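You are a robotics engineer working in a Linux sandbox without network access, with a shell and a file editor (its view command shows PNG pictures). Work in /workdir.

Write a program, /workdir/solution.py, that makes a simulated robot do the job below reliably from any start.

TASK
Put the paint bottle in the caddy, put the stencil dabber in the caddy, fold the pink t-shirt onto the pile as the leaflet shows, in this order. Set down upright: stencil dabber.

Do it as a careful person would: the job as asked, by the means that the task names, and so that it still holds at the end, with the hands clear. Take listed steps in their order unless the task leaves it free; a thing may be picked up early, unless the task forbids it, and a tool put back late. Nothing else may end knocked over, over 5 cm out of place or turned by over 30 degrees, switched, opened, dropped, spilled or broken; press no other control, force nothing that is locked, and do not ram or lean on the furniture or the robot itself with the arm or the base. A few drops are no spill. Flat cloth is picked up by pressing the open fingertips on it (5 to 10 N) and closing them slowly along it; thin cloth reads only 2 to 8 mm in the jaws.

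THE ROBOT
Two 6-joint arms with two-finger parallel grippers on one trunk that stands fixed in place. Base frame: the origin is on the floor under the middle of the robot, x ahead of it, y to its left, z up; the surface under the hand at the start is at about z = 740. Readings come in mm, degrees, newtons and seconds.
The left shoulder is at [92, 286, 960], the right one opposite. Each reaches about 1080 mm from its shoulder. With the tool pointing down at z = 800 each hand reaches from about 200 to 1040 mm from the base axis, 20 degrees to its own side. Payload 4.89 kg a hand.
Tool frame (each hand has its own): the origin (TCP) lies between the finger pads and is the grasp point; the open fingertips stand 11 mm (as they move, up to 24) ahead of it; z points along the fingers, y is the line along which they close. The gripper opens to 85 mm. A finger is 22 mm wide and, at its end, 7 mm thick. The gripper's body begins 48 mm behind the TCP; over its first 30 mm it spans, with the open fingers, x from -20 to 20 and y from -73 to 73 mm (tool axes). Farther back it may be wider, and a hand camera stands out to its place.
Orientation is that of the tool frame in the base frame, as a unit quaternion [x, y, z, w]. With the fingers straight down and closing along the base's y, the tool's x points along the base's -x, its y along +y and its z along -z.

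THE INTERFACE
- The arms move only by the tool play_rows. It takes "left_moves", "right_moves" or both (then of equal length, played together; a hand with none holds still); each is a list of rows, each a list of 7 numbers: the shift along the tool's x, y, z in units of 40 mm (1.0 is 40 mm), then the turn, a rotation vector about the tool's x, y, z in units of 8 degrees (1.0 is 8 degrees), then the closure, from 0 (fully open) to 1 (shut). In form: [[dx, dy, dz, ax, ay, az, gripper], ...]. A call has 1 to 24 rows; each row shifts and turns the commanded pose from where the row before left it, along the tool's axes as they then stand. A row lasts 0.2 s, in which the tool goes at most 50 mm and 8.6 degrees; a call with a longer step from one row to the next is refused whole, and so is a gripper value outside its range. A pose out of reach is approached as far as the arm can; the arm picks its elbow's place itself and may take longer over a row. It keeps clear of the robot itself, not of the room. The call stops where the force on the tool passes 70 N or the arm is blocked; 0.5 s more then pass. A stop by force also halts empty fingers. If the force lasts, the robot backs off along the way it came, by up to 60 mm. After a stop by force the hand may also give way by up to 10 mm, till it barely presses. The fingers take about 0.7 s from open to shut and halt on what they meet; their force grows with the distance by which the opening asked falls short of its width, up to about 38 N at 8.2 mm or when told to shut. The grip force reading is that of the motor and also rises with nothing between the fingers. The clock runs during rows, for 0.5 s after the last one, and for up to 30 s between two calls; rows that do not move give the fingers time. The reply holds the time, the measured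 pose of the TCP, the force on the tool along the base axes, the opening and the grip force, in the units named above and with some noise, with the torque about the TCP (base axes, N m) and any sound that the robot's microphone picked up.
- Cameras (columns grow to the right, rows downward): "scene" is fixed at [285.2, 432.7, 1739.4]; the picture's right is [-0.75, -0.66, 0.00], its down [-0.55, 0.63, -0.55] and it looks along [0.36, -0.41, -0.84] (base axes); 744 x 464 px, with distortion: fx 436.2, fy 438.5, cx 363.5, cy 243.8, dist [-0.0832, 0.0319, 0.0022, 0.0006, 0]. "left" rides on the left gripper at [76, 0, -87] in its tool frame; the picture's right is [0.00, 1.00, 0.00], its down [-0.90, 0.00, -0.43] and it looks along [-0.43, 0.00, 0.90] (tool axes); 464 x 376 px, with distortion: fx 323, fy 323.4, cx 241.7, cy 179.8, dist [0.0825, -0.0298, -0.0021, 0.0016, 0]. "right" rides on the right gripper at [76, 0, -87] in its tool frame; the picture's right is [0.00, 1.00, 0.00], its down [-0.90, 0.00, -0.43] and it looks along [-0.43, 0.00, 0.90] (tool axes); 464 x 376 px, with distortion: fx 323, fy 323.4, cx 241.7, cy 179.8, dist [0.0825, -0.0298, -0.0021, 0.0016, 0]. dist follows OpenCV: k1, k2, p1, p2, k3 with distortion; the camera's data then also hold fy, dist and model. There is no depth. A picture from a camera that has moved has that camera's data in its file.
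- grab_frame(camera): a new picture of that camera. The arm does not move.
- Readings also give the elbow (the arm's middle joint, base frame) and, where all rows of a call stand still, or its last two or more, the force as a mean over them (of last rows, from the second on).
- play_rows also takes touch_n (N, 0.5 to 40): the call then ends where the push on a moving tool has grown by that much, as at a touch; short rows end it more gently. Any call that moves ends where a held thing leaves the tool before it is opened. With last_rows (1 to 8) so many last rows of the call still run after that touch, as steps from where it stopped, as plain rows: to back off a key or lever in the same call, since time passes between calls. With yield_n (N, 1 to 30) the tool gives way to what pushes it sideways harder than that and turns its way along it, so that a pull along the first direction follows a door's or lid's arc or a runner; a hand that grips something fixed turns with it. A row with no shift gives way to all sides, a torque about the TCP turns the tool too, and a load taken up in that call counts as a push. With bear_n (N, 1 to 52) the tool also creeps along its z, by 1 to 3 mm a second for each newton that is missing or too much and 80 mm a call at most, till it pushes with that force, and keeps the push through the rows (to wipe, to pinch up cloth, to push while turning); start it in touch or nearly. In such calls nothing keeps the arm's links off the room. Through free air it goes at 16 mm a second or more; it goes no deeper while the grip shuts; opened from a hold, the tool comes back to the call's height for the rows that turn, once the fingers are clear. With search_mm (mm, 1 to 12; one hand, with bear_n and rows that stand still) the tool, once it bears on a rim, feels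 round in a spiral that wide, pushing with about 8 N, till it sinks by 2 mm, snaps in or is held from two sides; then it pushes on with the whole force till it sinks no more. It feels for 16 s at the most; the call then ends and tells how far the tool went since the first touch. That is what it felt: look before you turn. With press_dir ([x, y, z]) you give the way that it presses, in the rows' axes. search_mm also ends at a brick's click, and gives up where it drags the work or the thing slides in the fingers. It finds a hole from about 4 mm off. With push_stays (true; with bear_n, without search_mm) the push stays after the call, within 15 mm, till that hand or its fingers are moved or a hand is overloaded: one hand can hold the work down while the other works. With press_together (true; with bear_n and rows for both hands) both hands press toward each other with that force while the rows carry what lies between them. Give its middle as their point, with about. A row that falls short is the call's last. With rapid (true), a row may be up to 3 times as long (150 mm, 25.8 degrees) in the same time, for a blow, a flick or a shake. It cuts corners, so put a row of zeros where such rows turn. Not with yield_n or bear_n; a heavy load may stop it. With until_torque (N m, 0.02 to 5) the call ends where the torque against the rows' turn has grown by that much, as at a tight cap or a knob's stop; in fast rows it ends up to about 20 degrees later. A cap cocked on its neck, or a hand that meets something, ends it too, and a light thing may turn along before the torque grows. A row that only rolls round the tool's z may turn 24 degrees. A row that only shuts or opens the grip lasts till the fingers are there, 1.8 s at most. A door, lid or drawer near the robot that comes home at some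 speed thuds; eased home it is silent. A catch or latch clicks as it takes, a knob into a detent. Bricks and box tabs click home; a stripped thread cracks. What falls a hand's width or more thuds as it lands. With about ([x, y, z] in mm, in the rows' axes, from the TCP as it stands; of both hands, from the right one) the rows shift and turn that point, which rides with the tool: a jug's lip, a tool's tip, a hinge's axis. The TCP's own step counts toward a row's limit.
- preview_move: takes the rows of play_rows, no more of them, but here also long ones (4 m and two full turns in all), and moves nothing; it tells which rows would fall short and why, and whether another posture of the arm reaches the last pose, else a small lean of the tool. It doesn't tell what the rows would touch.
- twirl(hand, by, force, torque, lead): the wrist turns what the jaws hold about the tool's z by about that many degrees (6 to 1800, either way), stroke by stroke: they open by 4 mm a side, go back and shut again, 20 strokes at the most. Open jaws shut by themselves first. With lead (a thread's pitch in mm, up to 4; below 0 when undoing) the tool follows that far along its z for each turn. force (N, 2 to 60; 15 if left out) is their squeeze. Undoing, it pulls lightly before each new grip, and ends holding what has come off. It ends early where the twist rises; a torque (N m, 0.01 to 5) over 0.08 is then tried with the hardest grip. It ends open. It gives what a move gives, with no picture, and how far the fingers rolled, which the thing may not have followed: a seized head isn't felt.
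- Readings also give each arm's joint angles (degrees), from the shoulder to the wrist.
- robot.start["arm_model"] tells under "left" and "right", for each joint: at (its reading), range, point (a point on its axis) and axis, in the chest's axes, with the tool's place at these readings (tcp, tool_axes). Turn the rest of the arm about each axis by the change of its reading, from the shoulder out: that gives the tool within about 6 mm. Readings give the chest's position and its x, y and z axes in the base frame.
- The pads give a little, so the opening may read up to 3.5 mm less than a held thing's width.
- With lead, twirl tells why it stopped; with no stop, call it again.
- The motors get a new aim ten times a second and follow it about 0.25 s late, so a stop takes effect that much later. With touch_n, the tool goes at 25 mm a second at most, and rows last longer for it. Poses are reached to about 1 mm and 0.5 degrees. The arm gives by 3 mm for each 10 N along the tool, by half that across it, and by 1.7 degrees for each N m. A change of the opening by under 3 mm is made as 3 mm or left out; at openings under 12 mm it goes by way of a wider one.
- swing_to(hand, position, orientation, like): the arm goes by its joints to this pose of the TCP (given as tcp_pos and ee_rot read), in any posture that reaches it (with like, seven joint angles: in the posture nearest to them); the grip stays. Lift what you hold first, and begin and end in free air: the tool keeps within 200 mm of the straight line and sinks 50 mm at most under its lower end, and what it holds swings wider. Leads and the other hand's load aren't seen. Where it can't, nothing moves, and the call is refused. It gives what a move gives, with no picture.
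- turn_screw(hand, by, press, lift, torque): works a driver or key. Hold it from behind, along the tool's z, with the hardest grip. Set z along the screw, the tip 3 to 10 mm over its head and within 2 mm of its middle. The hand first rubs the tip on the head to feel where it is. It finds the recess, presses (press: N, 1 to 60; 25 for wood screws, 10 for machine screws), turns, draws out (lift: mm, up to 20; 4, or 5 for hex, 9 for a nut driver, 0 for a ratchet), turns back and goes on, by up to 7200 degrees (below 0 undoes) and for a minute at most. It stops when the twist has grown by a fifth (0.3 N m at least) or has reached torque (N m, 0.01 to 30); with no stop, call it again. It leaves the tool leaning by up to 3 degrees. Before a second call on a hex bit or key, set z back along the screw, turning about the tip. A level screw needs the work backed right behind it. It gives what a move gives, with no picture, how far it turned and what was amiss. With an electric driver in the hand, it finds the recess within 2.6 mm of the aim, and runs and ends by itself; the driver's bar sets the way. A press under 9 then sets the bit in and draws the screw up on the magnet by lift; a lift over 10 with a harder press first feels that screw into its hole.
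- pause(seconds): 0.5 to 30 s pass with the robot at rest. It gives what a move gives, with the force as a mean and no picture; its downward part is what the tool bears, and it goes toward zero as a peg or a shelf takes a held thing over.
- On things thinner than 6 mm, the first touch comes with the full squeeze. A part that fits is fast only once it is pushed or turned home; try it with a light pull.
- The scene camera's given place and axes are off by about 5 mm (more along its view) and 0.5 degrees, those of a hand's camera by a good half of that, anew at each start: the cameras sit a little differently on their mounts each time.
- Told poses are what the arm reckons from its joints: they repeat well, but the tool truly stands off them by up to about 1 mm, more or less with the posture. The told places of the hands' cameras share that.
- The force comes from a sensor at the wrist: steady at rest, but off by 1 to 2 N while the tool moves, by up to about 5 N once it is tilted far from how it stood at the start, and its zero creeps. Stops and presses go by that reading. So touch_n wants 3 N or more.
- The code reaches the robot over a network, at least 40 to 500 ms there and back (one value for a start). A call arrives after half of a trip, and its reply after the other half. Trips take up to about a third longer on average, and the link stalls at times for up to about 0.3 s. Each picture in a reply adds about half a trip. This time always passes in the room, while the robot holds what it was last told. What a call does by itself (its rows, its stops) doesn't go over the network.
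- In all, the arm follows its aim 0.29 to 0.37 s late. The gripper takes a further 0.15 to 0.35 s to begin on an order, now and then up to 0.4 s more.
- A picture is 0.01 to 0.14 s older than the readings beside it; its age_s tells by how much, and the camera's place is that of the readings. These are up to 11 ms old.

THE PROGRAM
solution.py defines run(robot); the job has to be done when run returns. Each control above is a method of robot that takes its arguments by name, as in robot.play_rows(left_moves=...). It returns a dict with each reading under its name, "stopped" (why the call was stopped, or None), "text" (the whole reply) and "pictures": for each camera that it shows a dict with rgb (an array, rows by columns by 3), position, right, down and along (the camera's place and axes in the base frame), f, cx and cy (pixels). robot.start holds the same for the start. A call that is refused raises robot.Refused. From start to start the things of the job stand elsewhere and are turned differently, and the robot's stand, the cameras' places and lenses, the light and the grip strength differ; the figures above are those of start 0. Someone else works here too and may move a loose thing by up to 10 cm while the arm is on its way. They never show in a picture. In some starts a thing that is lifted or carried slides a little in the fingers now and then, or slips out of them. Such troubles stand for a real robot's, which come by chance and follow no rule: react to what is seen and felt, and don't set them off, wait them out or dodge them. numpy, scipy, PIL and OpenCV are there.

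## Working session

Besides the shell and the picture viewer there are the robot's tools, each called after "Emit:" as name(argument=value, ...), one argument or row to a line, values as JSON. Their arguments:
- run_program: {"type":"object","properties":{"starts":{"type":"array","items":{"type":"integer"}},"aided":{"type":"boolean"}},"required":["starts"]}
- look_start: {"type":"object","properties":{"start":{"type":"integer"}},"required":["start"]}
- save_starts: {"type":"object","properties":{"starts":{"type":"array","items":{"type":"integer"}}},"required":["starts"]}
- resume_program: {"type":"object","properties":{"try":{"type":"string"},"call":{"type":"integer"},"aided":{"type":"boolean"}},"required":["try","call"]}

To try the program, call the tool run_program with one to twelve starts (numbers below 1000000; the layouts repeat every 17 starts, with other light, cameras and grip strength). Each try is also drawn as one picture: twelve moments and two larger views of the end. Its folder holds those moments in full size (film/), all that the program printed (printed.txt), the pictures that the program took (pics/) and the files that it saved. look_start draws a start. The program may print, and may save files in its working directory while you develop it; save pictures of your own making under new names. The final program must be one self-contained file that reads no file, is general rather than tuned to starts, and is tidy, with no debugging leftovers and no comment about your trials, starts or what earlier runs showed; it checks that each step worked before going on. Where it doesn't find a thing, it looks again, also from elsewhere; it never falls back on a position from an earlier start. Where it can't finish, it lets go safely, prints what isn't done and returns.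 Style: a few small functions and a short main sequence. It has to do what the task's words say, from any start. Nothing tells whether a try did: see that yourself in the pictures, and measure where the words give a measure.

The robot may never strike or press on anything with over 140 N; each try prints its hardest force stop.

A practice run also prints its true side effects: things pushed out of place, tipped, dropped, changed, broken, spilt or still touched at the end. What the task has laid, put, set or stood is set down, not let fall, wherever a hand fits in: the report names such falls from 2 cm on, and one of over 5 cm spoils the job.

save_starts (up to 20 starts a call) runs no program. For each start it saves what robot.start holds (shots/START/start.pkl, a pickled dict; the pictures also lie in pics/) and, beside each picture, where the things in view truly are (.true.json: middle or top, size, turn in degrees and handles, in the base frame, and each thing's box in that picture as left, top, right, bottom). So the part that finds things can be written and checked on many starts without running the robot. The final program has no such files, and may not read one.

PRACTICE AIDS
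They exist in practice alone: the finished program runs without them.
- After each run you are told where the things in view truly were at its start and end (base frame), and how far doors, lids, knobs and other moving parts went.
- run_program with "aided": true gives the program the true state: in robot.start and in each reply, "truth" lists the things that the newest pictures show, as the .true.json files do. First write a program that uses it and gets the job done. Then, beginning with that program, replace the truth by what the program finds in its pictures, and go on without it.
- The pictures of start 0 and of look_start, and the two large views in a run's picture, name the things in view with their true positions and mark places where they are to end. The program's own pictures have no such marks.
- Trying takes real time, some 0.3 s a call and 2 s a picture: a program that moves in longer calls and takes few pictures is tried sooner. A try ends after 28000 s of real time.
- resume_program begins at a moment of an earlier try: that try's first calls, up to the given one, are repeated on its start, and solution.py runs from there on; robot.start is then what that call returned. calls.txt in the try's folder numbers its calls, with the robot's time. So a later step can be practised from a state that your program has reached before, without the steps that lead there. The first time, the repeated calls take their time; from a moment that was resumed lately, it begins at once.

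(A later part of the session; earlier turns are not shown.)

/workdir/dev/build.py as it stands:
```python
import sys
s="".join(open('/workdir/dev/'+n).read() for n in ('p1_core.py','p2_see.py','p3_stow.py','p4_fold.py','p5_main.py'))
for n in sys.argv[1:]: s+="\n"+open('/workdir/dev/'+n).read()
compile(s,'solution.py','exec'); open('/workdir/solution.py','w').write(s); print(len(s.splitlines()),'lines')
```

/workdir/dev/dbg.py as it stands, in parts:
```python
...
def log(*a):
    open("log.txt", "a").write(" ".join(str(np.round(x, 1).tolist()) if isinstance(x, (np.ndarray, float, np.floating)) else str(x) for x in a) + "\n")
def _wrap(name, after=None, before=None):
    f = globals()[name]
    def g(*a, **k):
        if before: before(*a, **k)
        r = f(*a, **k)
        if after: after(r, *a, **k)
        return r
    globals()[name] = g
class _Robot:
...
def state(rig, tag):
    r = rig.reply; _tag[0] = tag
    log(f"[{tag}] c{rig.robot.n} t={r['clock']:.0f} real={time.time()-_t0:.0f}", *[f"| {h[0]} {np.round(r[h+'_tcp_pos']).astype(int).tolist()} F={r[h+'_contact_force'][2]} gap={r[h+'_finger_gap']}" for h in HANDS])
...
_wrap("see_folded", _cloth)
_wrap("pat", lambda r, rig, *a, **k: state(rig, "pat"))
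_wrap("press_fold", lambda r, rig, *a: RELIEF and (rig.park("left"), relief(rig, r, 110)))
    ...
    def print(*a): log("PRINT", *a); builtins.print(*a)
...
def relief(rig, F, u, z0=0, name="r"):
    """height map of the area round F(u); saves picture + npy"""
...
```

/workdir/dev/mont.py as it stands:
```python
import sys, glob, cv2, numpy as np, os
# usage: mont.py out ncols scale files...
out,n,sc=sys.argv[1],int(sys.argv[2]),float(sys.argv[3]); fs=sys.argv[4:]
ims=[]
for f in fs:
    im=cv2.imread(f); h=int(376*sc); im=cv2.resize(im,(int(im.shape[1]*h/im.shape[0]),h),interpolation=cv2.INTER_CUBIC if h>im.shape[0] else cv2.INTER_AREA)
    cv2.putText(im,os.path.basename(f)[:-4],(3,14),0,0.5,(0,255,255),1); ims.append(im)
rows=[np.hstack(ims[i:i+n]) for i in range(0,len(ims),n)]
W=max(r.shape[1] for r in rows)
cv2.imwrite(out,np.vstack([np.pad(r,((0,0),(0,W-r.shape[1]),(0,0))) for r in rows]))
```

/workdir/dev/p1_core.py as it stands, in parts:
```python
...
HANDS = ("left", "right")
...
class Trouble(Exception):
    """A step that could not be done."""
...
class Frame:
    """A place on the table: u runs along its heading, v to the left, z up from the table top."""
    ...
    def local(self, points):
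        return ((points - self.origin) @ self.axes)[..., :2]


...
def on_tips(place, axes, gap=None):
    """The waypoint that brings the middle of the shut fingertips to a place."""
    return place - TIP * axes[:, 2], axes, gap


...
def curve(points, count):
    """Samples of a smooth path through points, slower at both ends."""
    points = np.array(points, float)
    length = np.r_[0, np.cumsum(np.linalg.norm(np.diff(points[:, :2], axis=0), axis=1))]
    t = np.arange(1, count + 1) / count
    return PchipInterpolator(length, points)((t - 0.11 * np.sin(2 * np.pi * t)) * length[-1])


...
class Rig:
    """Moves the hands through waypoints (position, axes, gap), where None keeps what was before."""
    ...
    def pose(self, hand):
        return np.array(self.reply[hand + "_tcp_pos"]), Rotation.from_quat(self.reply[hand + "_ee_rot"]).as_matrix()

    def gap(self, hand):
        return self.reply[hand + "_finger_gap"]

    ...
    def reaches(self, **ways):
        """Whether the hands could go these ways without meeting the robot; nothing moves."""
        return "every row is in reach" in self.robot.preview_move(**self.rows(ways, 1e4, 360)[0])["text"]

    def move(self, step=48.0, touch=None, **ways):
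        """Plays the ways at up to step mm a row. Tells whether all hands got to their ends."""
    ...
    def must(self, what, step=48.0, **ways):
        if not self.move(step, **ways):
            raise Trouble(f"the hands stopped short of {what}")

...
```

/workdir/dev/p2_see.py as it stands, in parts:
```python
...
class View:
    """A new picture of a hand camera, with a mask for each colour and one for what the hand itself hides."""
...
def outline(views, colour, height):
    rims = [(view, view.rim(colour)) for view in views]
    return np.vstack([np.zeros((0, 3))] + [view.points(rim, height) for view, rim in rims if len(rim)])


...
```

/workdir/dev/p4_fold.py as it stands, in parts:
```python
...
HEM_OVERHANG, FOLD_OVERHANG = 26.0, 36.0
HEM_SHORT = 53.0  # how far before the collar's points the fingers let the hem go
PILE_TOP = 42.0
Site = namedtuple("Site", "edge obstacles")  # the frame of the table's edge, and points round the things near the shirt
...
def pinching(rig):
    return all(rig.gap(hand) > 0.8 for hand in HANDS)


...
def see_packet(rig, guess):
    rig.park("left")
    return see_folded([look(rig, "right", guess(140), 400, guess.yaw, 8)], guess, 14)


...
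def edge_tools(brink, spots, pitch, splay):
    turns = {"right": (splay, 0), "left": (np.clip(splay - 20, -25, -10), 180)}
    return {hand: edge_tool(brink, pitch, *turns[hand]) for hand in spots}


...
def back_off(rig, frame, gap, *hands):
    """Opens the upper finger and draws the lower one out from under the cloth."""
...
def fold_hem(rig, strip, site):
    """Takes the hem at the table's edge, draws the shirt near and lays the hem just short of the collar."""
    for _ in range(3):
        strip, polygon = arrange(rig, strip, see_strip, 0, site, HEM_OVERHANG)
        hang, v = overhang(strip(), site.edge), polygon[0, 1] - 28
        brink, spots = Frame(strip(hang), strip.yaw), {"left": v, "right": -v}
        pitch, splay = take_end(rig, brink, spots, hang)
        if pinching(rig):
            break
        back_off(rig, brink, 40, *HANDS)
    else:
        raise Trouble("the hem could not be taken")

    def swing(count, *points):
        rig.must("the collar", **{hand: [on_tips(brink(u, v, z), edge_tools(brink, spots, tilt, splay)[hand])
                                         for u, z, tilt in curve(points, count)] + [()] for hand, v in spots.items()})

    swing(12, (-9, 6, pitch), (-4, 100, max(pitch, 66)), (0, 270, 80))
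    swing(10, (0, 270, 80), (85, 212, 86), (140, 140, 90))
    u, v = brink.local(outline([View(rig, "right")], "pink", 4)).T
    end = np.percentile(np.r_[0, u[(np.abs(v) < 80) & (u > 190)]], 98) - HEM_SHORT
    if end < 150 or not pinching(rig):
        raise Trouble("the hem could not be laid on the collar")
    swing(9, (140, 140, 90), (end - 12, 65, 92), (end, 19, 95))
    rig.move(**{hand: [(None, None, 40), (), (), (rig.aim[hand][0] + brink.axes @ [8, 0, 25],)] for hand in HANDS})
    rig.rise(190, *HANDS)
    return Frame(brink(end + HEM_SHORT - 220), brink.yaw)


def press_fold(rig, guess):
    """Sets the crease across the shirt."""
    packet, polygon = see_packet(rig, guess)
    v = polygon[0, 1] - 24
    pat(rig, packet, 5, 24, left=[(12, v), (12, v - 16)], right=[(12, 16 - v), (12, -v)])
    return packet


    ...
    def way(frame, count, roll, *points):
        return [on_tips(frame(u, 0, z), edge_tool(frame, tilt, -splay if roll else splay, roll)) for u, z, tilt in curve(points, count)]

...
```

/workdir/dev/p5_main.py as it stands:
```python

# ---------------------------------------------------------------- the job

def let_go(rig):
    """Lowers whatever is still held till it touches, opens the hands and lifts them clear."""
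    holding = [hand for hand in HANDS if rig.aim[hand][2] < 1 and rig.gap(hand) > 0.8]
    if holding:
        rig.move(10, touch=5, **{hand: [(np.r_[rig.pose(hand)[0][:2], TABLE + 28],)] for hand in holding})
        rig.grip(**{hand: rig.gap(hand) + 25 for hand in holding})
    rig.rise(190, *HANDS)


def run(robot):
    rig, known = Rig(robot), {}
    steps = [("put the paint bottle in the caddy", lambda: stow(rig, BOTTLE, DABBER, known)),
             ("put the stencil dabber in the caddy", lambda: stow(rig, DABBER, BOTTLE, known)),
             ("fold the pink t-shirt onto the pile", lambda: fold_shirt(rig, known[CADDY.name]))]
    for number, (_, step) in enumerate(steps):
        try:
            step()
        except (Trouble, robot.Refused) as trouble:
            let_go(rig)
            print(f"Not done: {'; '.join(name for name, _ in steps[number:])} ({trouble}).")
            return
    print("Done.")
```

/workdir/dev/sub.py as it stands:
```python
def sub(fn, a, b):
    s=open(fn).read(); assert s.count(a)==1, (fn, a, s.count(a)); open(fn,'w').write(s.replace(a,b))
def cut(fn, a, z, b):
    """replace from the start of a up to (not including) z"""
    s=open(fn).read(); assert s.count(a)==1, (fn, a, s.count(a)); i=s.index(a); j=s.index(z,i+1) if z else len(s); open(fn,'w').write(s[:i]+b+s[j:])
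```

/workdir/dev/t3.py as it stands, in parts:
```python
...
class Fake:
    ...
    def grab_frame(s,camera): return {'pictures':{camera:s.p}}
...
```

```bash
cd /workdir/runs; sed -i 's/-e "  arc"/-e "  arc" -e "^\\[pat" -e "^\\[side.*True" -e "^\\[find_sh" -e "  frame" -e "  pile" -e "  gaps"/; s/-e .s\/ real=\[0-9\]\*\/\/./-e "s\/ t=[0-9]* real=[0-9]*\/\/"/' ../dev/L; W=200 ../dev/L 019 2 6 12;  W=200 ../dev/L 019 9 13 8 | grep -e "==" -e "!!" -e RESULT -e cloth -e take_end; for s in 2 13 8 12 6 9; do ls 019_start$s/r[0-9]*.png; done > /tmp/l; python3 ../dev/mont.py /tmp/m.png 4 0.85 $(cat /tmp/l)
```

```text
== 2
  edge [499.2,-303.9] 0.2
  shirt [543.3,-301.3] 2.5 ext [166.8,165.3,244.9] [166.0,166.9,245.1] own [[0,-168,2],[1,164,2],[347,250,3],[347,-254,3],[435,-2,2]] top 8
  slide by [7.1,171.1] -2.4 to [542.8,-130.0]
  shirt [542.5,-132.5] 0.4 ext [166.6,165.9,244.7] [166.3,166.3,245.4] own [[0,-168,2],[1,165,2],[347,251,2],[347,-254,3],[435,-1,2]] top 7
  slide by [-43.8,0.2] 0.0 to [498.7,-132.6]
  shirt [500.7,-132.3] 0.1 ext [166.2,165.8,244.4] [165.7,166.8,244.8] own [[1,-168,2],[2,165,3],[348,250,2],[348,-254,2],[435,-2,2]] top 6
  shirt [499.0,-147.9] 0.7 ext [166.6,166.3,242.0] [83.6,85.0,87.2] own [[7,-12,17],[2,167,3],[348,252,2],[342,53,17],[434,-1,2]] top 23
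  shirt [492.6,-133.8] 1.0 ext [88.8,86.9,87.6] [87.3,89.0,91.3] own [[7,-14,17],[12,22,13],[350,-58,19],[338,42,16],[434,-4,2]] top 29
  cloth [492.9,-133.1] 0.5 size 446.5 180.4 own [[7,-15,17],[11,21,13],[350,-56,19],[338,44,16],[434,-2,2]] top 29
  cloth [493.4,-135.3] 0.9 size 443.3 186.1 own [[6,-21,14],[10,23,15],[346,-57,16],[335,50,10],[430,-3,2]] top 22
  slide by [-20.7,0.3] 0.0 to [472.7,-135.4]
  cloth [476.3,-134.9] 0.8 size 444.5 186.2 own [[1,-23,6],[6,22,1],[345,-57,16],[334,50,10],[431,-3,2]] top 22
[take_end (42,10) hang 22] c180 | l [475,-66,767] F=1.2 gap=4.3 | r [477,-204,765] F=2.1 gap=4.0
[hem] c186 | l [702,-62,930] F=0.1 gap=39.6 | r [704,-201,930] F=0.2 gap=40.0
  cloth [528.8,-135.2] 2.0 size 224.0 187.3 own [[227,-32,2],[218,41,10],[119,-60,15],[108,48,10],[202,-7,2]] top 49
  relief 10 own [[226,-32,2],[218,40,10],[118,-60,15],[108,48,10],[202,-7,2]] top 49
  cloth [526.5,-135.5] 2.3 size 226.0 188.0 own [[228,-33,2],[220,39,10],[120,-60,15],[111,47,10],[204,-8,2]] top 49
  slide by [-63.7,2.4] -1.2 to [462.7,-135.7]
  cloth [468.1,-140.7] 3.0 size 221.4 192.4 own [[223,-35,2],[218,37,9],[115,-59,15],[109,48,10],[200,-10,2]] top 49
[take_end (42,10) hang 31] c223 | l [419,380,1059] F=0.0 gap=85.0 | r [477,-144,766] F=3.5 gap=4.3
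[turned] c229 | l [419,380,1059] F=-0.3 gap=85.0 | r [568,-693,930] F=2.1 gap=35.6
  relief 13 own [[120,56,51],[112,-35,55],[12,60,61],[9,-52,57],[101,2,70]] top 81
  RESULT centre [2.1,4.2] yaw 0.6 size 233.7 179.7 range [[-114.5,117.7],[-85.9,94.4]] own [[120,56,51],[112,-35,55],[12,60,61],[9,-52,57],[101,2,70]] top 81
PRINT Done.
== 6
  edge [399.1,-148.6] -0.1
  shirt [471.9,-147.7] 0.7 ext [166.2,166.1,245.5] [166.3,165.8,245.5] own [[1,-166,2],[1,167,2],[347,252,3],[347,-253,3],[435,-1,2]] top 8
  slide by [-72.8,1.0] 0.0 to [399.1,-147.6]
  shirt [399.7,-148.2] 0.7 ext [165.5,166.3,245.9] [165.6,165.6,244.7] own [[3,-164,2],[4,164,8],[348,252,2],[347,-253,3],[435,0,2]] top 10
  shirt [395.1,-165.8] 1.0 ext [166.3,166.6,241.9] [82.4,87.3,88.6] own [[11,-18,13],[5,166,7],[347,254,2],[344,58,18],[433,0,2]] top 20
  shirt [389.8,-150.0] 1.0 ext [83.4,83.6,85.4] [89.6,93.8,92.8] own [[12,-23,13],[10,17,16],[346,-59,19],[344,49,14],[434,-2,2]] top 27
  cloth [390.1,-156.3] 1.4 size 448.0 180.1 own [[11,-17,13],[9,23,16],[346,-55,19],[344,53,14],[434,2,2]] top 27
  cloth [390.5,-154.0] 1.1 size 443.5 186.0 own [[11,-20,11],[10,25,15],[340,-55,16],[342,59,11],[431,1,2]] top 23
  slide by [0.5,24.0] -1.2 to [390.6,-130.0]
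  cloth [393.1,-132.4] 0.1 size 441.7 188.6 own [[11,-21,11],[9,24,14],[340,-53,16],[341,60,10],[429,2,2]] top 23
  slide by [-20.0,0.1] 0.0 to [373.1,-132.4]
  cloth [375.4,-130.7] -0.2 size 444.3 186.0 own [[9,-20,6],[4,24,6],[340,-54,16],[341,59,11],[432,1,2]] top 23
[take_end (54,3) hang 24] c203 | l [381,-59,768] F=2.4 gap=4.8 | r [380,-197,769] F=1.8 gap=4.4
[hem] c209 | l [597,-60,930] F=1.1 gap=40.3 | r [596,-198,930] F=-0.8 gap=40.3
  cloth [429.8,-131.4] 0.8 size 225.4 188.8 own [[227,-31,2],[220,45,2],[105,-57,15],[110,55,10],[196,-5,2]] top 41
  relief 10 own [[226,-31,2],[220,45,2],[104,-57,15],[110,55,10],[196,-5,2]] top 42
  cloth [428.1,-132.9] 0.9 size 226.7 187.7 own [[228,-29,2],[222,47,2],[106,-56,15],[112,56,10],[198,-4,2]] top 42
  slide by [-65.0,1.1] 0.0 to [363.1,-132.9]
  cloth [365.7,-131.4] 0.3 size 225.5 188.7 own [[226,-31,2],[221,46,2],[105,-56,15],[110,56,10],[196,-5,2]] top 42
  !! call 244 None ["right hand : row 3 (row 3: the arm would meet the robot's body; short by 8.0 mm and 0.0 degrees)"] [418.0,380.0,1060.0] [379.0,-129.0,758.0]
PRINT Not done: fold the pink t-shirt onto the pile (the hands stopped short of the shirt's end).
== 12
  edge [549.2,-222.3] -0.2
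  shirt [576.1,-224.1] -3.7 ext [166.4,166.3,245.1] [166.4,166.1,245.1] own [[0,-166,2],[0,167,2],[346,253,3],[346,-252,3],[434,0,2]] top 8
  slide by [-2.0,31.3] 1.2 to [576.2,-192.8]
  shirt [576.0,-193.5] -2.6 ext [166.2,166.5,245.2] [166.6,166.1,245.3] own [[0,-166,2],[0,168,2],[346,254,2],[347,-252,3],[433,1,2]] top 7
  slide by [-26.7,-1.1] 1.4 to [549.2,-193.4]
  shirt [550.6,-193.0] -1.5 ext [166.0,166.5,244.6] [166.5,165.8,244.6] own [[1,-166,2],[0,167,3],[347,253,2],[348,-251,3],[434,1,2]] top 6
  !! call 146 None ['left hand : row 2 (row 2: the arm would meet the other arm; short by 25.0 mm and 0.0 degrees)'] [592.0,-223.0,864.0] [889.0,-148.0,891.0]
  !! call 147 None ['left hand : row 1 (row 1: the arm would meet the other arm; short by 27.0 mm and 0.0 degrees)'] [592.0,-223.0,870.0] [890.0,-148.0,891.0]
  shirt [544.0,-214.3] -0.1 ext [166.3,166.8,241.6] [80.2,85.1,90.5] own [[10,-6,17],[2,168,2],[346,254,2],[349,59,14],[433,1,2]] top 21
  shirt [538.5,-199.5] 0.3 ext [83.7,81.4,80.9] [85.5,89.5,94.8] own [[10,-12,16],[8,18,12],[345,-71,21],[348,53,14],[434,-2,2]] top 26
  cloth [538.1,-201.9] -0.5 size 448.6 177.3 own [[11,-9,16],[8,21,12],[346,-64,21],[347,60,14],[434,7,2]] top 26
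  cloth [538.7,-200.4] -0.5 size 442.1 183.0 own [[10,-19,16],[6,18,11],[340,-65,15],[344,63,11],[427,4,2]] top 22
  slide by [-0.4,70.4] 0.4 to [538.9,-130.0]
  cloth [537.5,-131.7] -0.6 size 444.0 183.2 own [[11,-18,16],[6,20,12],[343,-65,15],[346,62,10],[430,5,2]] top 22
  slide by [-14.0,-0.1] 0.0 to [523.4,-131.7]
  cloth [526.9,-134.7] -0.1 size 444.2 182.8 own [[6,-15,15],[4,21,0],[343,-64,15],[346,62,11],[430,5,2]] top 22
[take_end (42,10) hang 23] c207 | l [527,-68,766] F=-2.8 gap=3.6 | r [526,-202,766] F=0.0 gap=4.4
[hem] c213 | l [756,-66,931] F=-0.2 gap=40.4 | r [756,-202,930] F=-0.1 gap=40.4
  cloth [582.8,-138.5] 0.6 size 218.2 180.0 own [[218,-26,2],[182,21,36],[114,-65,11],[119,62,10],[201,3,2]] top 51
  relief 11 own [[218,-26,2],[182,21,36],[114,-65,11],[119,62,10],[201,3,2]] top 52
  cloth [580.8,-139.4] 0.7 size 220.2 180.9 own [[220,-25,2],[184,21,36],[116,-64,11],[121,63,10],[203,4,2]] top 52
  slide by [-67.4,1.0] 0.0 to [513.4,-139.2]
  cloth [518.1,-137.5] 0.3 size 218.1 182.2 own [[218,-25,2],[183,21,36],[114,-65,11],[118,63,9],[201,4,2]] top 52
[take_end (42,10) hang 31] c249 | l [419,379,1060] F=-0.3 gap=85.2 | r [526,-141,767] F=0.6 gap=6.4
[turned] c255 | l [419,379,1060] F=0.0 gap=85.2 | r [645,-640,930] F=-1.0 gap=36.4
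  relief 14 own [[108,31,51],[129,-37,46],[1,69,56],[26,-50,66],[99,11,58]] top 93
  RESULT centre [8.5,2.3] yaw 3.0 size 237.2 172.3 range [[-109.6,125.7],[-87.7,82.7]] own [[108,31,51],[129,-37,46],[1,69,56],[26,-50,66],[99,11,58]] top 93
PRINT Done.
== 9
  cloth [390.6,-128.3] 1.4 size 449.1 177.0 own [[9,-15,17],[8,29,13],[345,-52,22],[341,62,15],[434,5,2]] top 24
  cloth [392.6,-129.7] 1.8 size 442.1 183.9 own [[8,-20,14],[7,23,12],[339,-58,16],[338,66,11],[427,5,2]] top 20
  cloth [376.9,-129.9] 0.9 size 444.7 183.2 own [[2,-20,6],[4,24,-3],[340,-56,17],[339,68,11],[429,5,2]] top 20
[take_end (54,3) hang 21] c182 | l [379,-58,768] F=1.7 gap=4.0 | r [381,-194,769] F=1.1 gap=4.9
  cloth [424.6,-136.6] 3.6 size 220.7 185.4 own [[220,-29,2],[220,39,3],[111,-59,16],[115,64,11],[201,-3,2]] top 48
  cloth [421.2,-138.0] 4.0 size 223.8 184.9 own [[222,-30,2],[223,38,3],[112,-60,16],[118,64,10],[204,-4,2]] top 38
  cloth [368.7,-138.7] 1.1 size 218.7 184.5 own [[218,-28,2],[218,39,3],[107,-59,15],[114,65,10],[199,-3,2]] top 38
  !! call 224 None ["right hand : row 1 (row 1: the arm would meet the robot's body; short by 7.0 mm and 0.0 degrees)"] [418.0,379.0,1061.0] [367.0,-137.0,759.0]
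== 13
  cloth [454.7,-152.8] -0.7 size 446.2 179.7 own [[6,-18,17],[5,27,13],[342,-56,23],[340,60,13],[433,4,2]] top 23
  cloth [456.0,-153.8] -0.4 size 441.6 187.2 own [[7,-23,16],[6,29,17],[339,-60,16],[338,64,11],[429,4,2]] top 19
  cloth [456.6,-132.9] 0.4 size 441.7 187.6 own [[6,-23,16],[6,30,17],[340,-59,16],[338,65,10],[429,4,2]] top 19
  cloth [424.3,-132.5] -0.4 size 443.3 188.2 own [[2,-24,7],[2,27,-1],[340,-58,16],[338,66,11],[431,6,2]] top 19
[take_end (46,3) hang 23] c192 | l [428,-59,767] F=0.6 gap=4.0 | r [426,-200,768] F=0.3 gap=4.4
  cloth [475.9,-135.0] -0.6 size 212.9 182.3 own [[191,-28,39],[190,32,42],[114,-61,14],[112,63,10],[202,3,2]] top 52
  cloth [475.0,-135.6] -0.4 size 213.6 183.1 own [[192,-28,39],[191,32,43],[113,-61,14],[112,63,10],[203,2,2]] top 52
  cloth [413.2,-135.5] -0.5 size 212.7 182.1 own [[192,-28,39],[191,33,42],[113,-60,14],[112,63,10],[203,3,2]] top 52
[take_end (42,-11) hang 34] c238 | l [420,379,1060] F=0.7 gap=85.2 | r [426,-131,767] F=3.9 gap=5.2
  RESULT centre [3.0,-1.4] yaw -0.9 size 233.5 178.6 range [[-113.0,119.1],[-91.0,88.8]] own [[121,72,43],[119,-48,45],[13,52,63],[10,-70,51],[104,-19,64]] top 80
== 8
  cloth [542.7,-107.1] -0.1 size 448.2 176.4 own [[9,-15,16],[8,28,14],[342,-67,21],[345,61,13],[433,3,2]] top 24
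  cloth [544.1,-110.1] -0.1 size 440.5 181.7 own [[9,-18,16],[7,26,16],[337,-67,16],[342,65,11],[428,4,2]] top 22
  cloth [527.9,-110.6] -0.2 size 444.8 181.4 own [[4,-18,13],[3,26,4],[338,-69,16],[345,63,11],[431,1,2]] top 22
[take_end (42,10) hang 23] c177 | l [529,-43,767] F=0.6 gap=4.8 | r [529,-177,766] F=-2.2 gap=4.4
  cloth [582.6,-115.1] 0.1 size 219.4 188.1 own [[215,-25,2],[220,34,2],[108,-69,14],[115,63,10],[200,0,2]] top 36
  cloth [580.6,-115.5] 0.1 size 220.7 186.3 own [[216,-27,2],[221,34,2],[109,-69,14],[118,63,10],[201,0,2]] top 33
  cloth [518.8,-114.4] -0.2 size 217.6 188.2 own [[213,-27,2],[219,33,2],[106,-69,14],[115,64,10],[199,-1,2]] top 32
[take_end (42,10) hang 32] c219 | l [421,380,1061] F=-0.4 gap=84.8 | r [527,-118,766] F=-1.4 gap=6.4
  RESULT centre [0.8,-1.4] yaw -2.2 size 228.1 175.3 range [[-113.2,115.4],[-91.2,87.0]] own [[114,45,55],[111,-67,32],[6,70,58],[13,-64,60],[101,-10,61]] top 78
```

View /tmp/m.png

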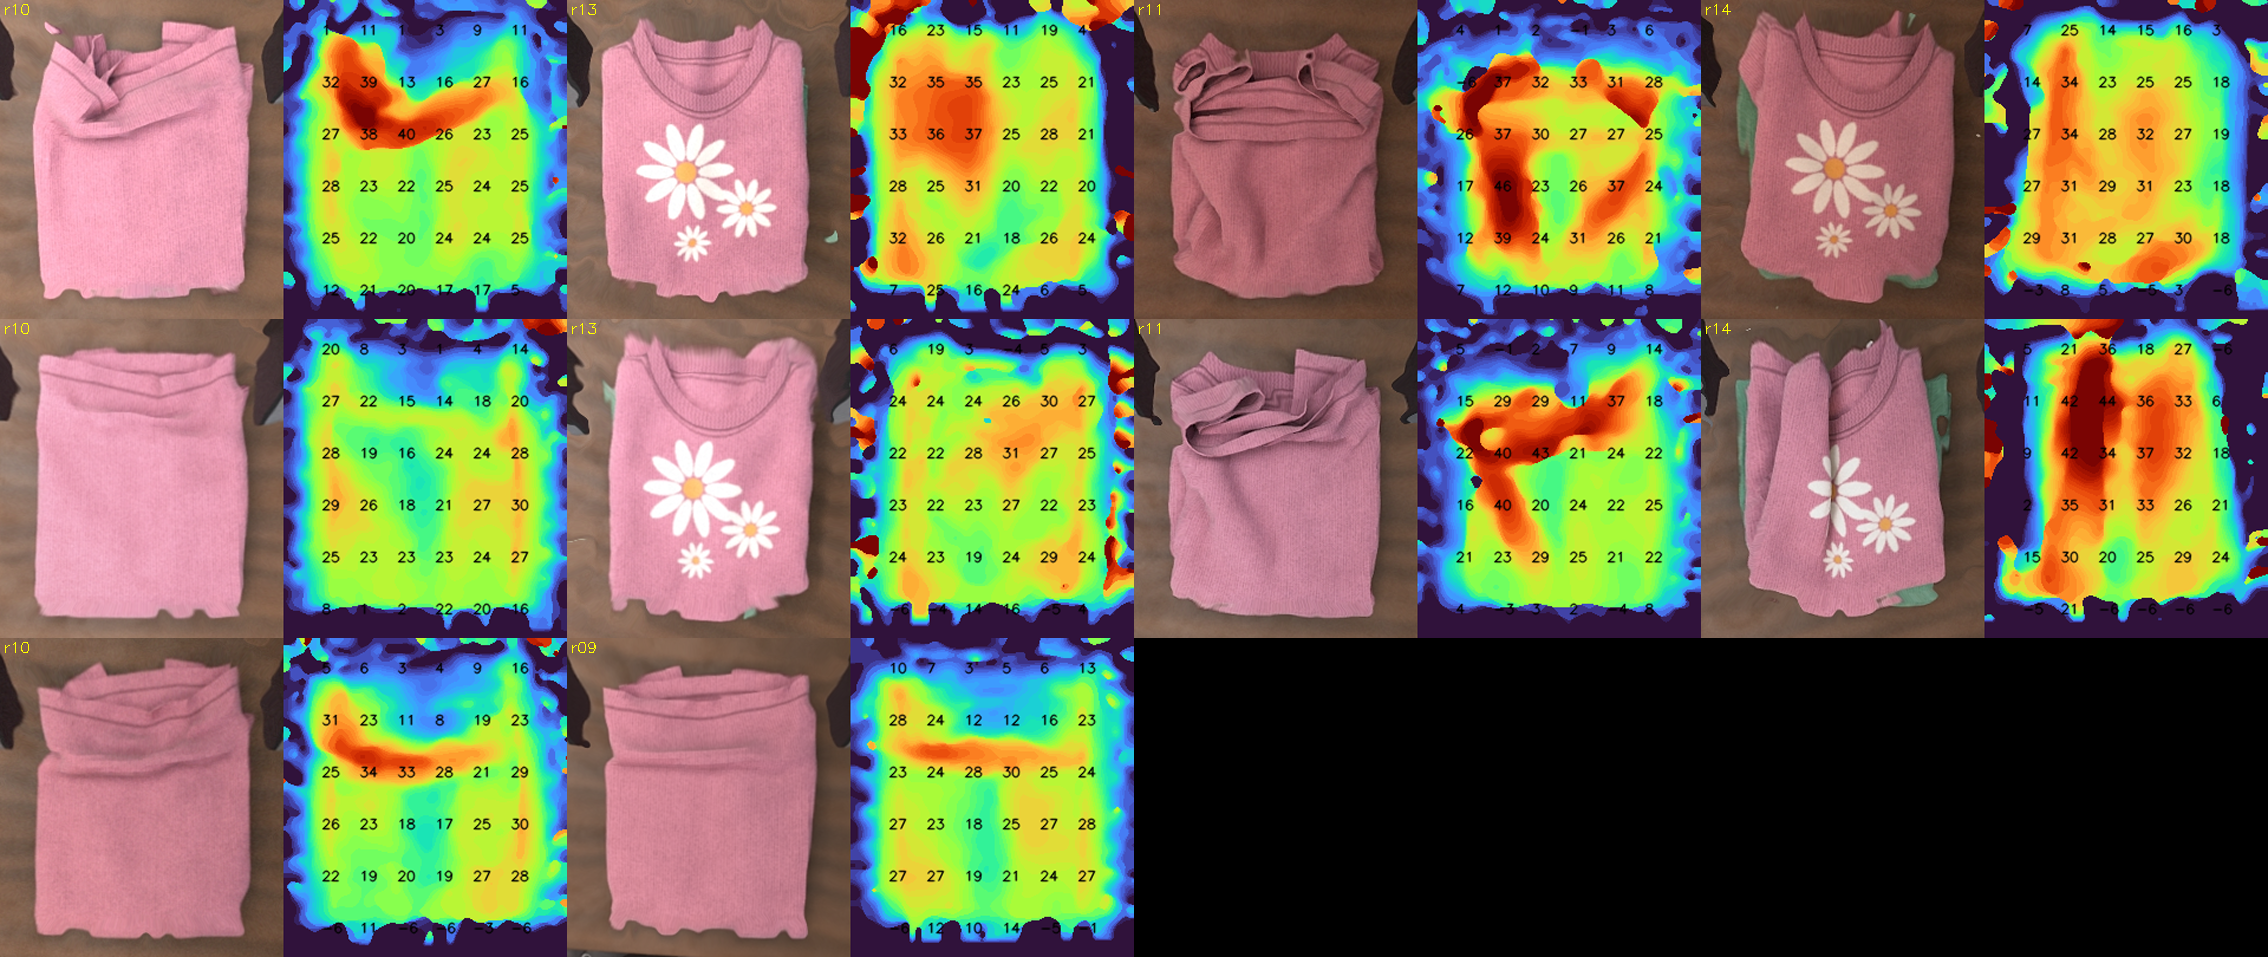

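```bash
cd /workdir/dev; grep -h "frame \|  edge\|take_end" ../runs/019_start13/log.txt | cut -c1-150; cat >> dbg.py <<'E'

def resumed(r):
    rig = Rig(r); rig.aim = {h: (*rig.pose(h), rig.gap(h) if rig.gap(h) > 12 else 0.0) for h in HANDS}
    return rig
def snap(rig, cams=("scene", "left", "right")):
    _n[0] += 1
    for c in cams: cv2.imwrite(f"f{_n[0]:02d}{c[0]}.png", rig.robot.grab_frame(camera=c)["pictures"][c]["rgb"][..., ::-1])
E
cat > v1.py <<'E'
def variant(r):
    rig = resumed(r)
    strip = Frame([424.3, -132.5], -0.4); brink = Frame(strip(23), strip.yaw); spots = {"left": 66.1, "right": -66.1}; pitch, splay = 46, 3
    pts = np.vstack([curve([(-9, 6, pitch), (-4, 100, 66), (0, 270, 80)], 12), curve([(0, 270, 80), (85, 212, 86), (140, 140, 90)], 10), curve([(140, 140, 90), (178, 65, 92), (190, 19, 95)], 9)])
    snap(rig)
    for a, b in ((0, 5), (5, 12), (12, 17), (17, 22), (22, 26), (26, 31)):
        rig.move(**{hand: [on_tips(brink(u, v, z), edge_tools(brink, spots, tilt, splay)[hand]) for u, z, tilt in pts[a:b]] for hand, v in spots.items()})
        snap(rig)
E
python3 build.py dbg.py v1.py
```

```text
  frame [508.2, -172.7] -2.8 trim [0.51, -3.47, -2.96, -0.3, 0.03, -0.06] own [[1, -166, 2], [1, 166, 2], [347, 252, 3], [347, -253, 3], [435, 0, 2]] 
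  edge [447.6, -169.7] -0.0
[take_end (46, 3) hang 23] c192 t=378 real=749 | l [428, -59, 767] F=0.6 gap=4.0 | r [426, -200, 768] F=0.3 gap=4.4
[take_end (42, -11) hang 34] c238 t=473 real=1018 | l [420, 379, 1060] F=0.7 gap=85.2 | r [426, -131, 767] F=3.9 gap=5.2
1019 lines
```

Emit:
resume_program(
  try="019_start13",
  call=192,
  aided=true,
)

```text
start 13: the program ran to its end; ended at 404 s after 27 calls; force stops 0; side effects: tee is still touched; picture: runs/020_start13/film.png
truly, at the start (base frame, mm): paint bottle middle [736.0, 265.0, 782.0], turned 92.0 degrees; caddy top [638.0, 82.0, 744.0], turned -101.0 degrees; stencil dabber middle [507.0, 74.0, 768.0], turned 70.0 degrees; pink t-shirt middle [740.0, -184.0, 742.0], its own corners (two of the hem, then the upper outer ends) [[501.0, -339.0, 742.0], [517.0, -7.0, 742.0], [867.0, 62.0, 743.0], [842.0, -442.0, 743.0]], the middle of its top edge [943.0, -194.0, 742.0], 100% lying open; caddy middle [638.0, 82.0, 757.0], turned -101.0 degrees
truly, at the end (base frame, mm): paint bottle middle [670.0, 75.0, 786.0], turned 75.0 degrees; caddy top [638.0, 82.0, 744.0], turned -101.0 degrees; stencil dabber middle [608.0, 88.0, 772.0], turned 50.0 degrees; pink t-shirt middle [573.0, -135.0, 752.0], its own corners (two of the hem, then the upper outer ends) [[647.0, -171.0, 787.0], [633.0, -104.0, 786.0], [588.0, -196.0, 754.0], [586.0, -72.0, 749.0]], the middle of its top edge [677.0, -133.0, 742.0], 24% lying open; caddy middle [638.0, 82.0, 757.0], turned -101.0 degrees; folded green t-shirt middle [747.0, -562.0, 771.0], turned -86.0 degrees; folded green t-shirt middle [749.0, -569.0, 750.0], turned -89.0 degrees; leaflet middle [1087.0, -252.0, 873.0], turned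 -101.0 degrees
```

```bash
cd /workdir/runs/020_start13; cat log.txt; python3 - <<'E'
import cv2,numpy as np,glob
rows=[]
for c in 'slr':
    ims=[cv2.imread(f) for f in sorted(glob.glob(f'f*{c}.png'))]
    print(len(ims), ims[0].shape)
    if c=='s': ims=[cv2.resize(i[104:464,150:594],(296,240),interpolation=cv2.INTER_AREA) for i in ims]
    else: ims=[cv2.resize(i,(296,240),interpolation=cv2.INTER_AREA) for i in ims]
    rows.append(np.hstack(ims))
cv2.imwrite('/tmp/m.png',np.vstack(rows))
E
```

```text
7 (464, 744, 3)
7 (376, 464, 3)
7 (376, 464, 3)cat: log.txt: No such file or directory
```

View /tmp/m.png

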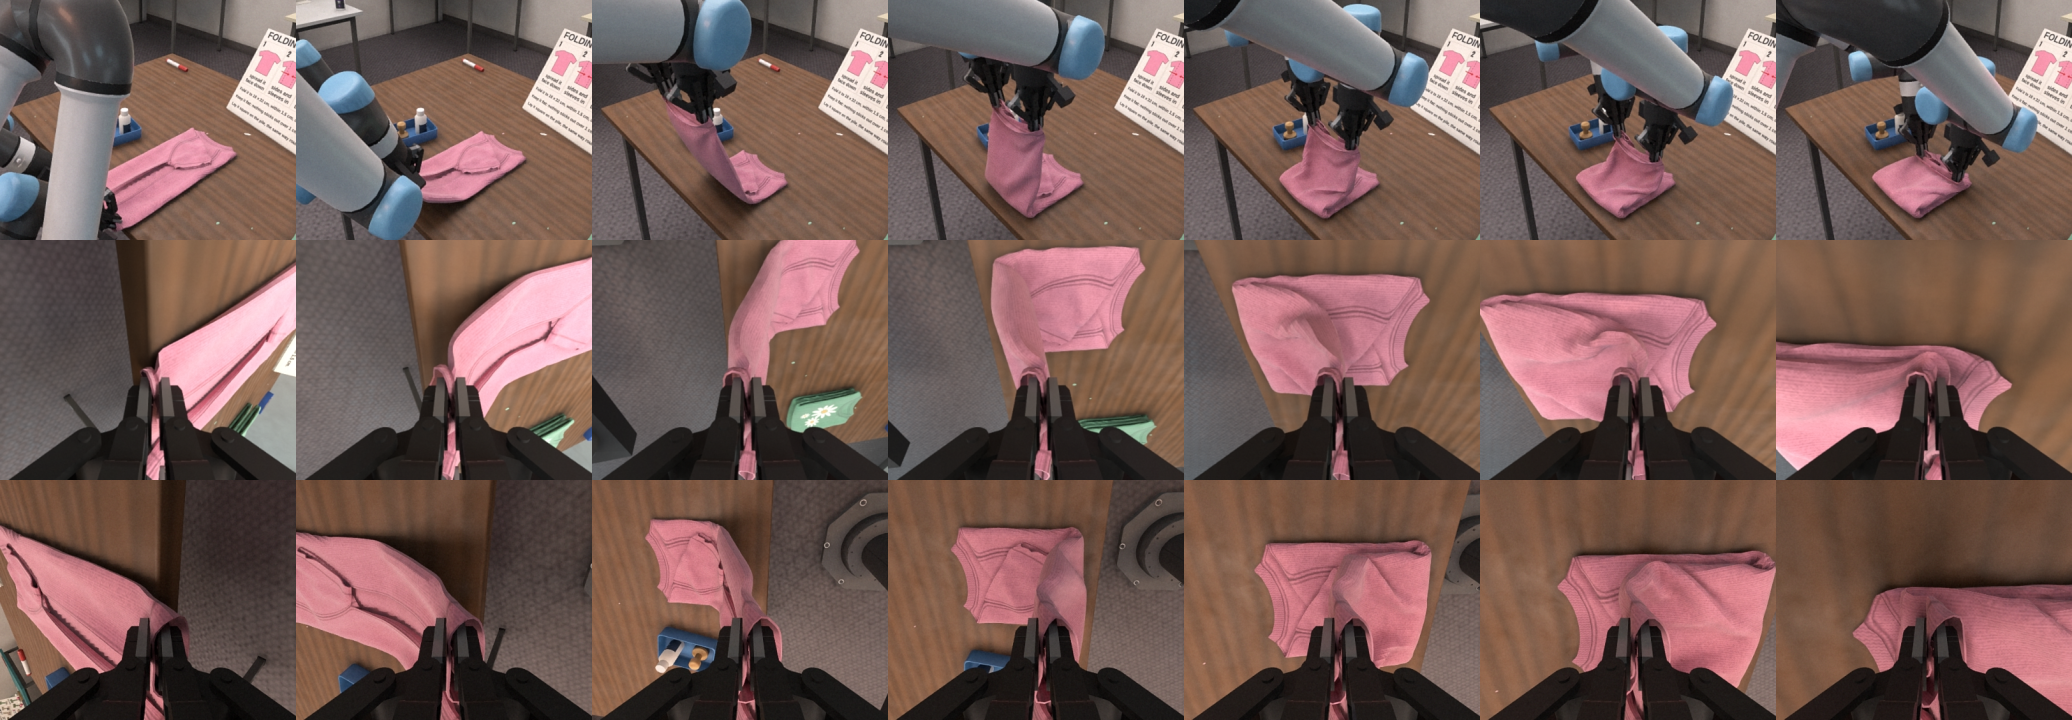

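```bash
cd /workdir/dev; python3 - <<'E'
from sub import *
f='p4_fold.py'
cut(f,'    def swing(count','def press_fold','''    return lay_hem(rig, brink, spots, pitch, splay)


def lay_hem(rig, brink, spots, pitch, splay):
    """Lifts the held hem, which draws the shirt near, and swings it taut round the fold onto the collar."""
    def ways(count, *points):
        return {hand: [on_tips(brink(u, v, z), edge_tools(brink, spots, tilt, splay)[hand]) for u, z, tilt in curve(points, count)]
                for hand, v in spots.items()}

    apex = (0, 275, 80)
    rig.must("the lift", **ways(12, (-9, 6, pitch), (-4, 100, max(pitch, 66)), apex))
    rig.move(right=[(), ()])
    u, v = brink.local(outline([View(rig, "right")], "pink", 4)).T
    fold = np.percentile(np.r_[0, u[(np.abs(v) < 80) & (u > 190)]], 98) - FOLDED_LENGTH
    if fold < -35 or not pinching(rig):
        raise Trouble("the hem could not be lifted")
    for last in range(140, 85, -5):
        arc = [(15, 215, 88), (70, 172, 108), (128, 134, 125), (168, 76, 135), (HEM_REACH, 21, 140)]
        laying = ways(22, apex, *[(fold + u, z, min(tilt, last)) for u, z, tilt in arc])
        if rig.reaches(**{hand: way[3::3] + [(way[-1][0] + brink.axes @ [40, 0, 20],)] for hand, way in laying.items()}):
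            break
    rig.must("the collar", **laying)
    back_off(rig, Frame(brink(), brink.yaw + 180), 30, *HANDS)
    return Frame(brink(fold), brink.yaw)


''')
sub(f,'''        raise Trouble("the hem could not be taken")

    return''','''        raise Trouble("the hem could not be taken")
    return''')
cut(f,'HEM_SHORT =','PILE_TOP','FOLDED_LENGTH, HEM_REACH = 227.0, 184.0  # from the fold to the collar\'s points, and to the fingers that lay the hem\n')
sub('dbg.py','_wrap("pat",','''_wrap("back_off", before=lambda rig, f, g, *h: (state(rig, "back_off"), log("  tilt", np.degrees(np.arctan2(-rig.aim[h[0]][1][2, 2], -rig.aim[h[0]][1][:, 2] @ f.axes[:, 0])))))
_wrap("pat",''')
E
cat > v1.py <<'E'
def variant(r):
    rig = resumed(r); rig.trim["right"] = np.array([0.51, -3.47, -2.96, -0.3, 0.03, -0.06])
    strip = Frame([424.3, -132.5], -0.4); brink = Frame(strip(23), strip.yaw); spots = {"left": 66.1, "right": -66.1}; pitch, splay = 46, 3
    p = lay_hem(rig, brink, spots, pitch, splay); log("fold", brink.local(p()))
    p, _ = see_packet(rig, p); relief(rig, p, 110)
E
python3 build.py dbg.py v1.py
```

```text
1026 lines
```

Emit:
resume_program(
  try="019_start13",
  call=192,
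  aided=true,
)

```text
start 13: the program ran to its end; ended at 415 s after 19 calls; force stops 0; side effects: none; picture: runs/021_start13/film.png
truly, at the start (base frame, mm): paint bottle middle [736.0, 265.0, 782.0], turned 92.0 degrees; caddy top [638.0, 82.0, 744.0], turned -101.0 degrees; stencil dabber middle [507.0, 74.0, 768.0], turned 70.0 degrees; pink t-shirt middle [740.0, -184.0, 742.0], its own corners (two of the hem, then the upper outer ends) [[501.0, -339.0, 742.0], [517.0, -7.0, 742.0], [867.0, 62.0, 743.0], [842.0, -442.0, 743.0]], the middle of its top edge [943.0, -194.0, 742.0], 100% lying open; caddy middle [638.0, 82.0, 757.0], turned -101.0 degrees
truly, at the end (base frame, mm): paint bottle middle [670.0, 75.0, 786.0], turned 75.0 degrees; caddy top [638.0, 82.0, 744.0], turned -101.0 degrees; stencil dabber middle [608.0, 88.0, 772.0], turned 50.0 degrees; pink t-shirt middle [562.0, -136.0, 753.0], its own corners (two of the hem, then the upper outer ends) [[671.0, -165.0, 745.0], [675.0, -100.0, 745.0], [583.0, -198.0, 754.0], [581.0, -73.0, 750.0]], the middle of its top edge [672.0, -135.0, 742.0], 26% lying open; caddy middle [638.0, 82.0, 757.0], turned -101.0 degrees; leaflet middle [1087.0, -252.0, 873.0], turned -101.0 degrees
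```

```bash
cd /workdir/runs/021_start13; cut -c1-250 log.txt; python3 ../../dev/mont.py /tmp/m.png 2 1.5 r0*.png
```

```text
  gaps 4.0 4.0 F 0.4 -0.5
[back_off] c6 t=390 real=119 | l [661, -61, 778] F=3.2 gap=3.6 | r [660, -201, 778] F=0.9 gap=4.0
  tilt 135.0
fold [12.0, 0.0]
  cloth [459.8, -137.7] 0.8 size 223.2 181.4 own [[211, -30, 5], [216, 35, 5], [122, -62, 14], [122, 63, 10], [212, 0, 2]] top 43
  relief 2 own [[211, -30, 5], [216, 35, 5], [122, -62, 14], [122, 63, 10], [212, 0, 2]] top 43
```

View /tmp/m.png

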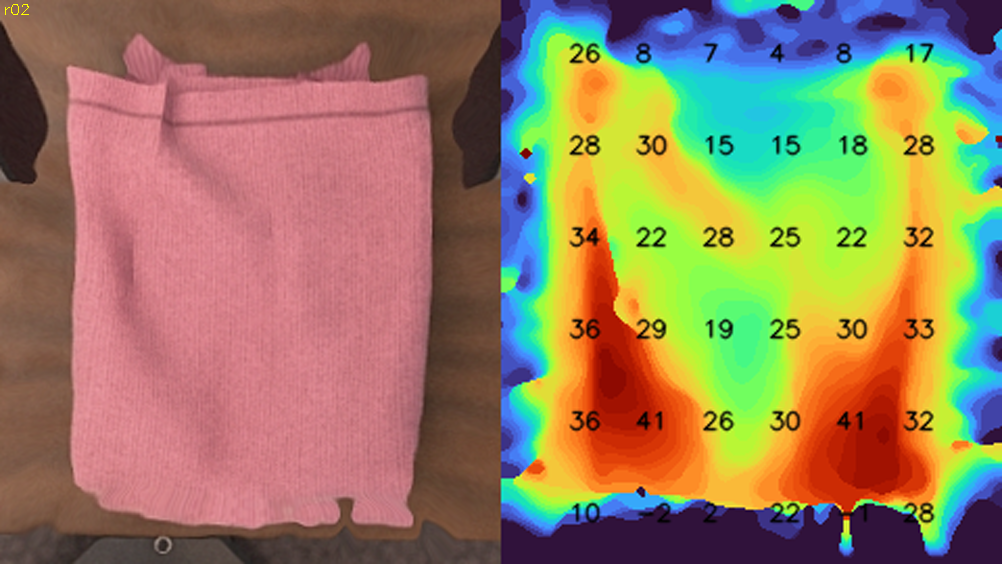

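```bash
cd /workdir/runs; python3 - <<'E'
import cv2,glob,numpy as np
rows=[]
for s in (13,12,2,8):
    fs=sorted(glob.glob(f'019_start{s}/t0*.png')); ims=[cv2.resize(cv2.imread(f)[-170:],None,fx=1.6,fy=1.6) for f in fs]
    ims+= [np.zeros_like(ims[0])]*(4-len(ims)); rows.append(np.hstack(ims))
cv2.imwrite('/tmp/m.png',np.vstack(rows))
cv2.imwrite('/tmp/m2.png',np.hstack([cv2.imread(f'020_start13/f0{i}{c}.png') for i,c in ((1,'l'),(1,'r'),(2,'l'))]))
E
```

```text
(no output)
```

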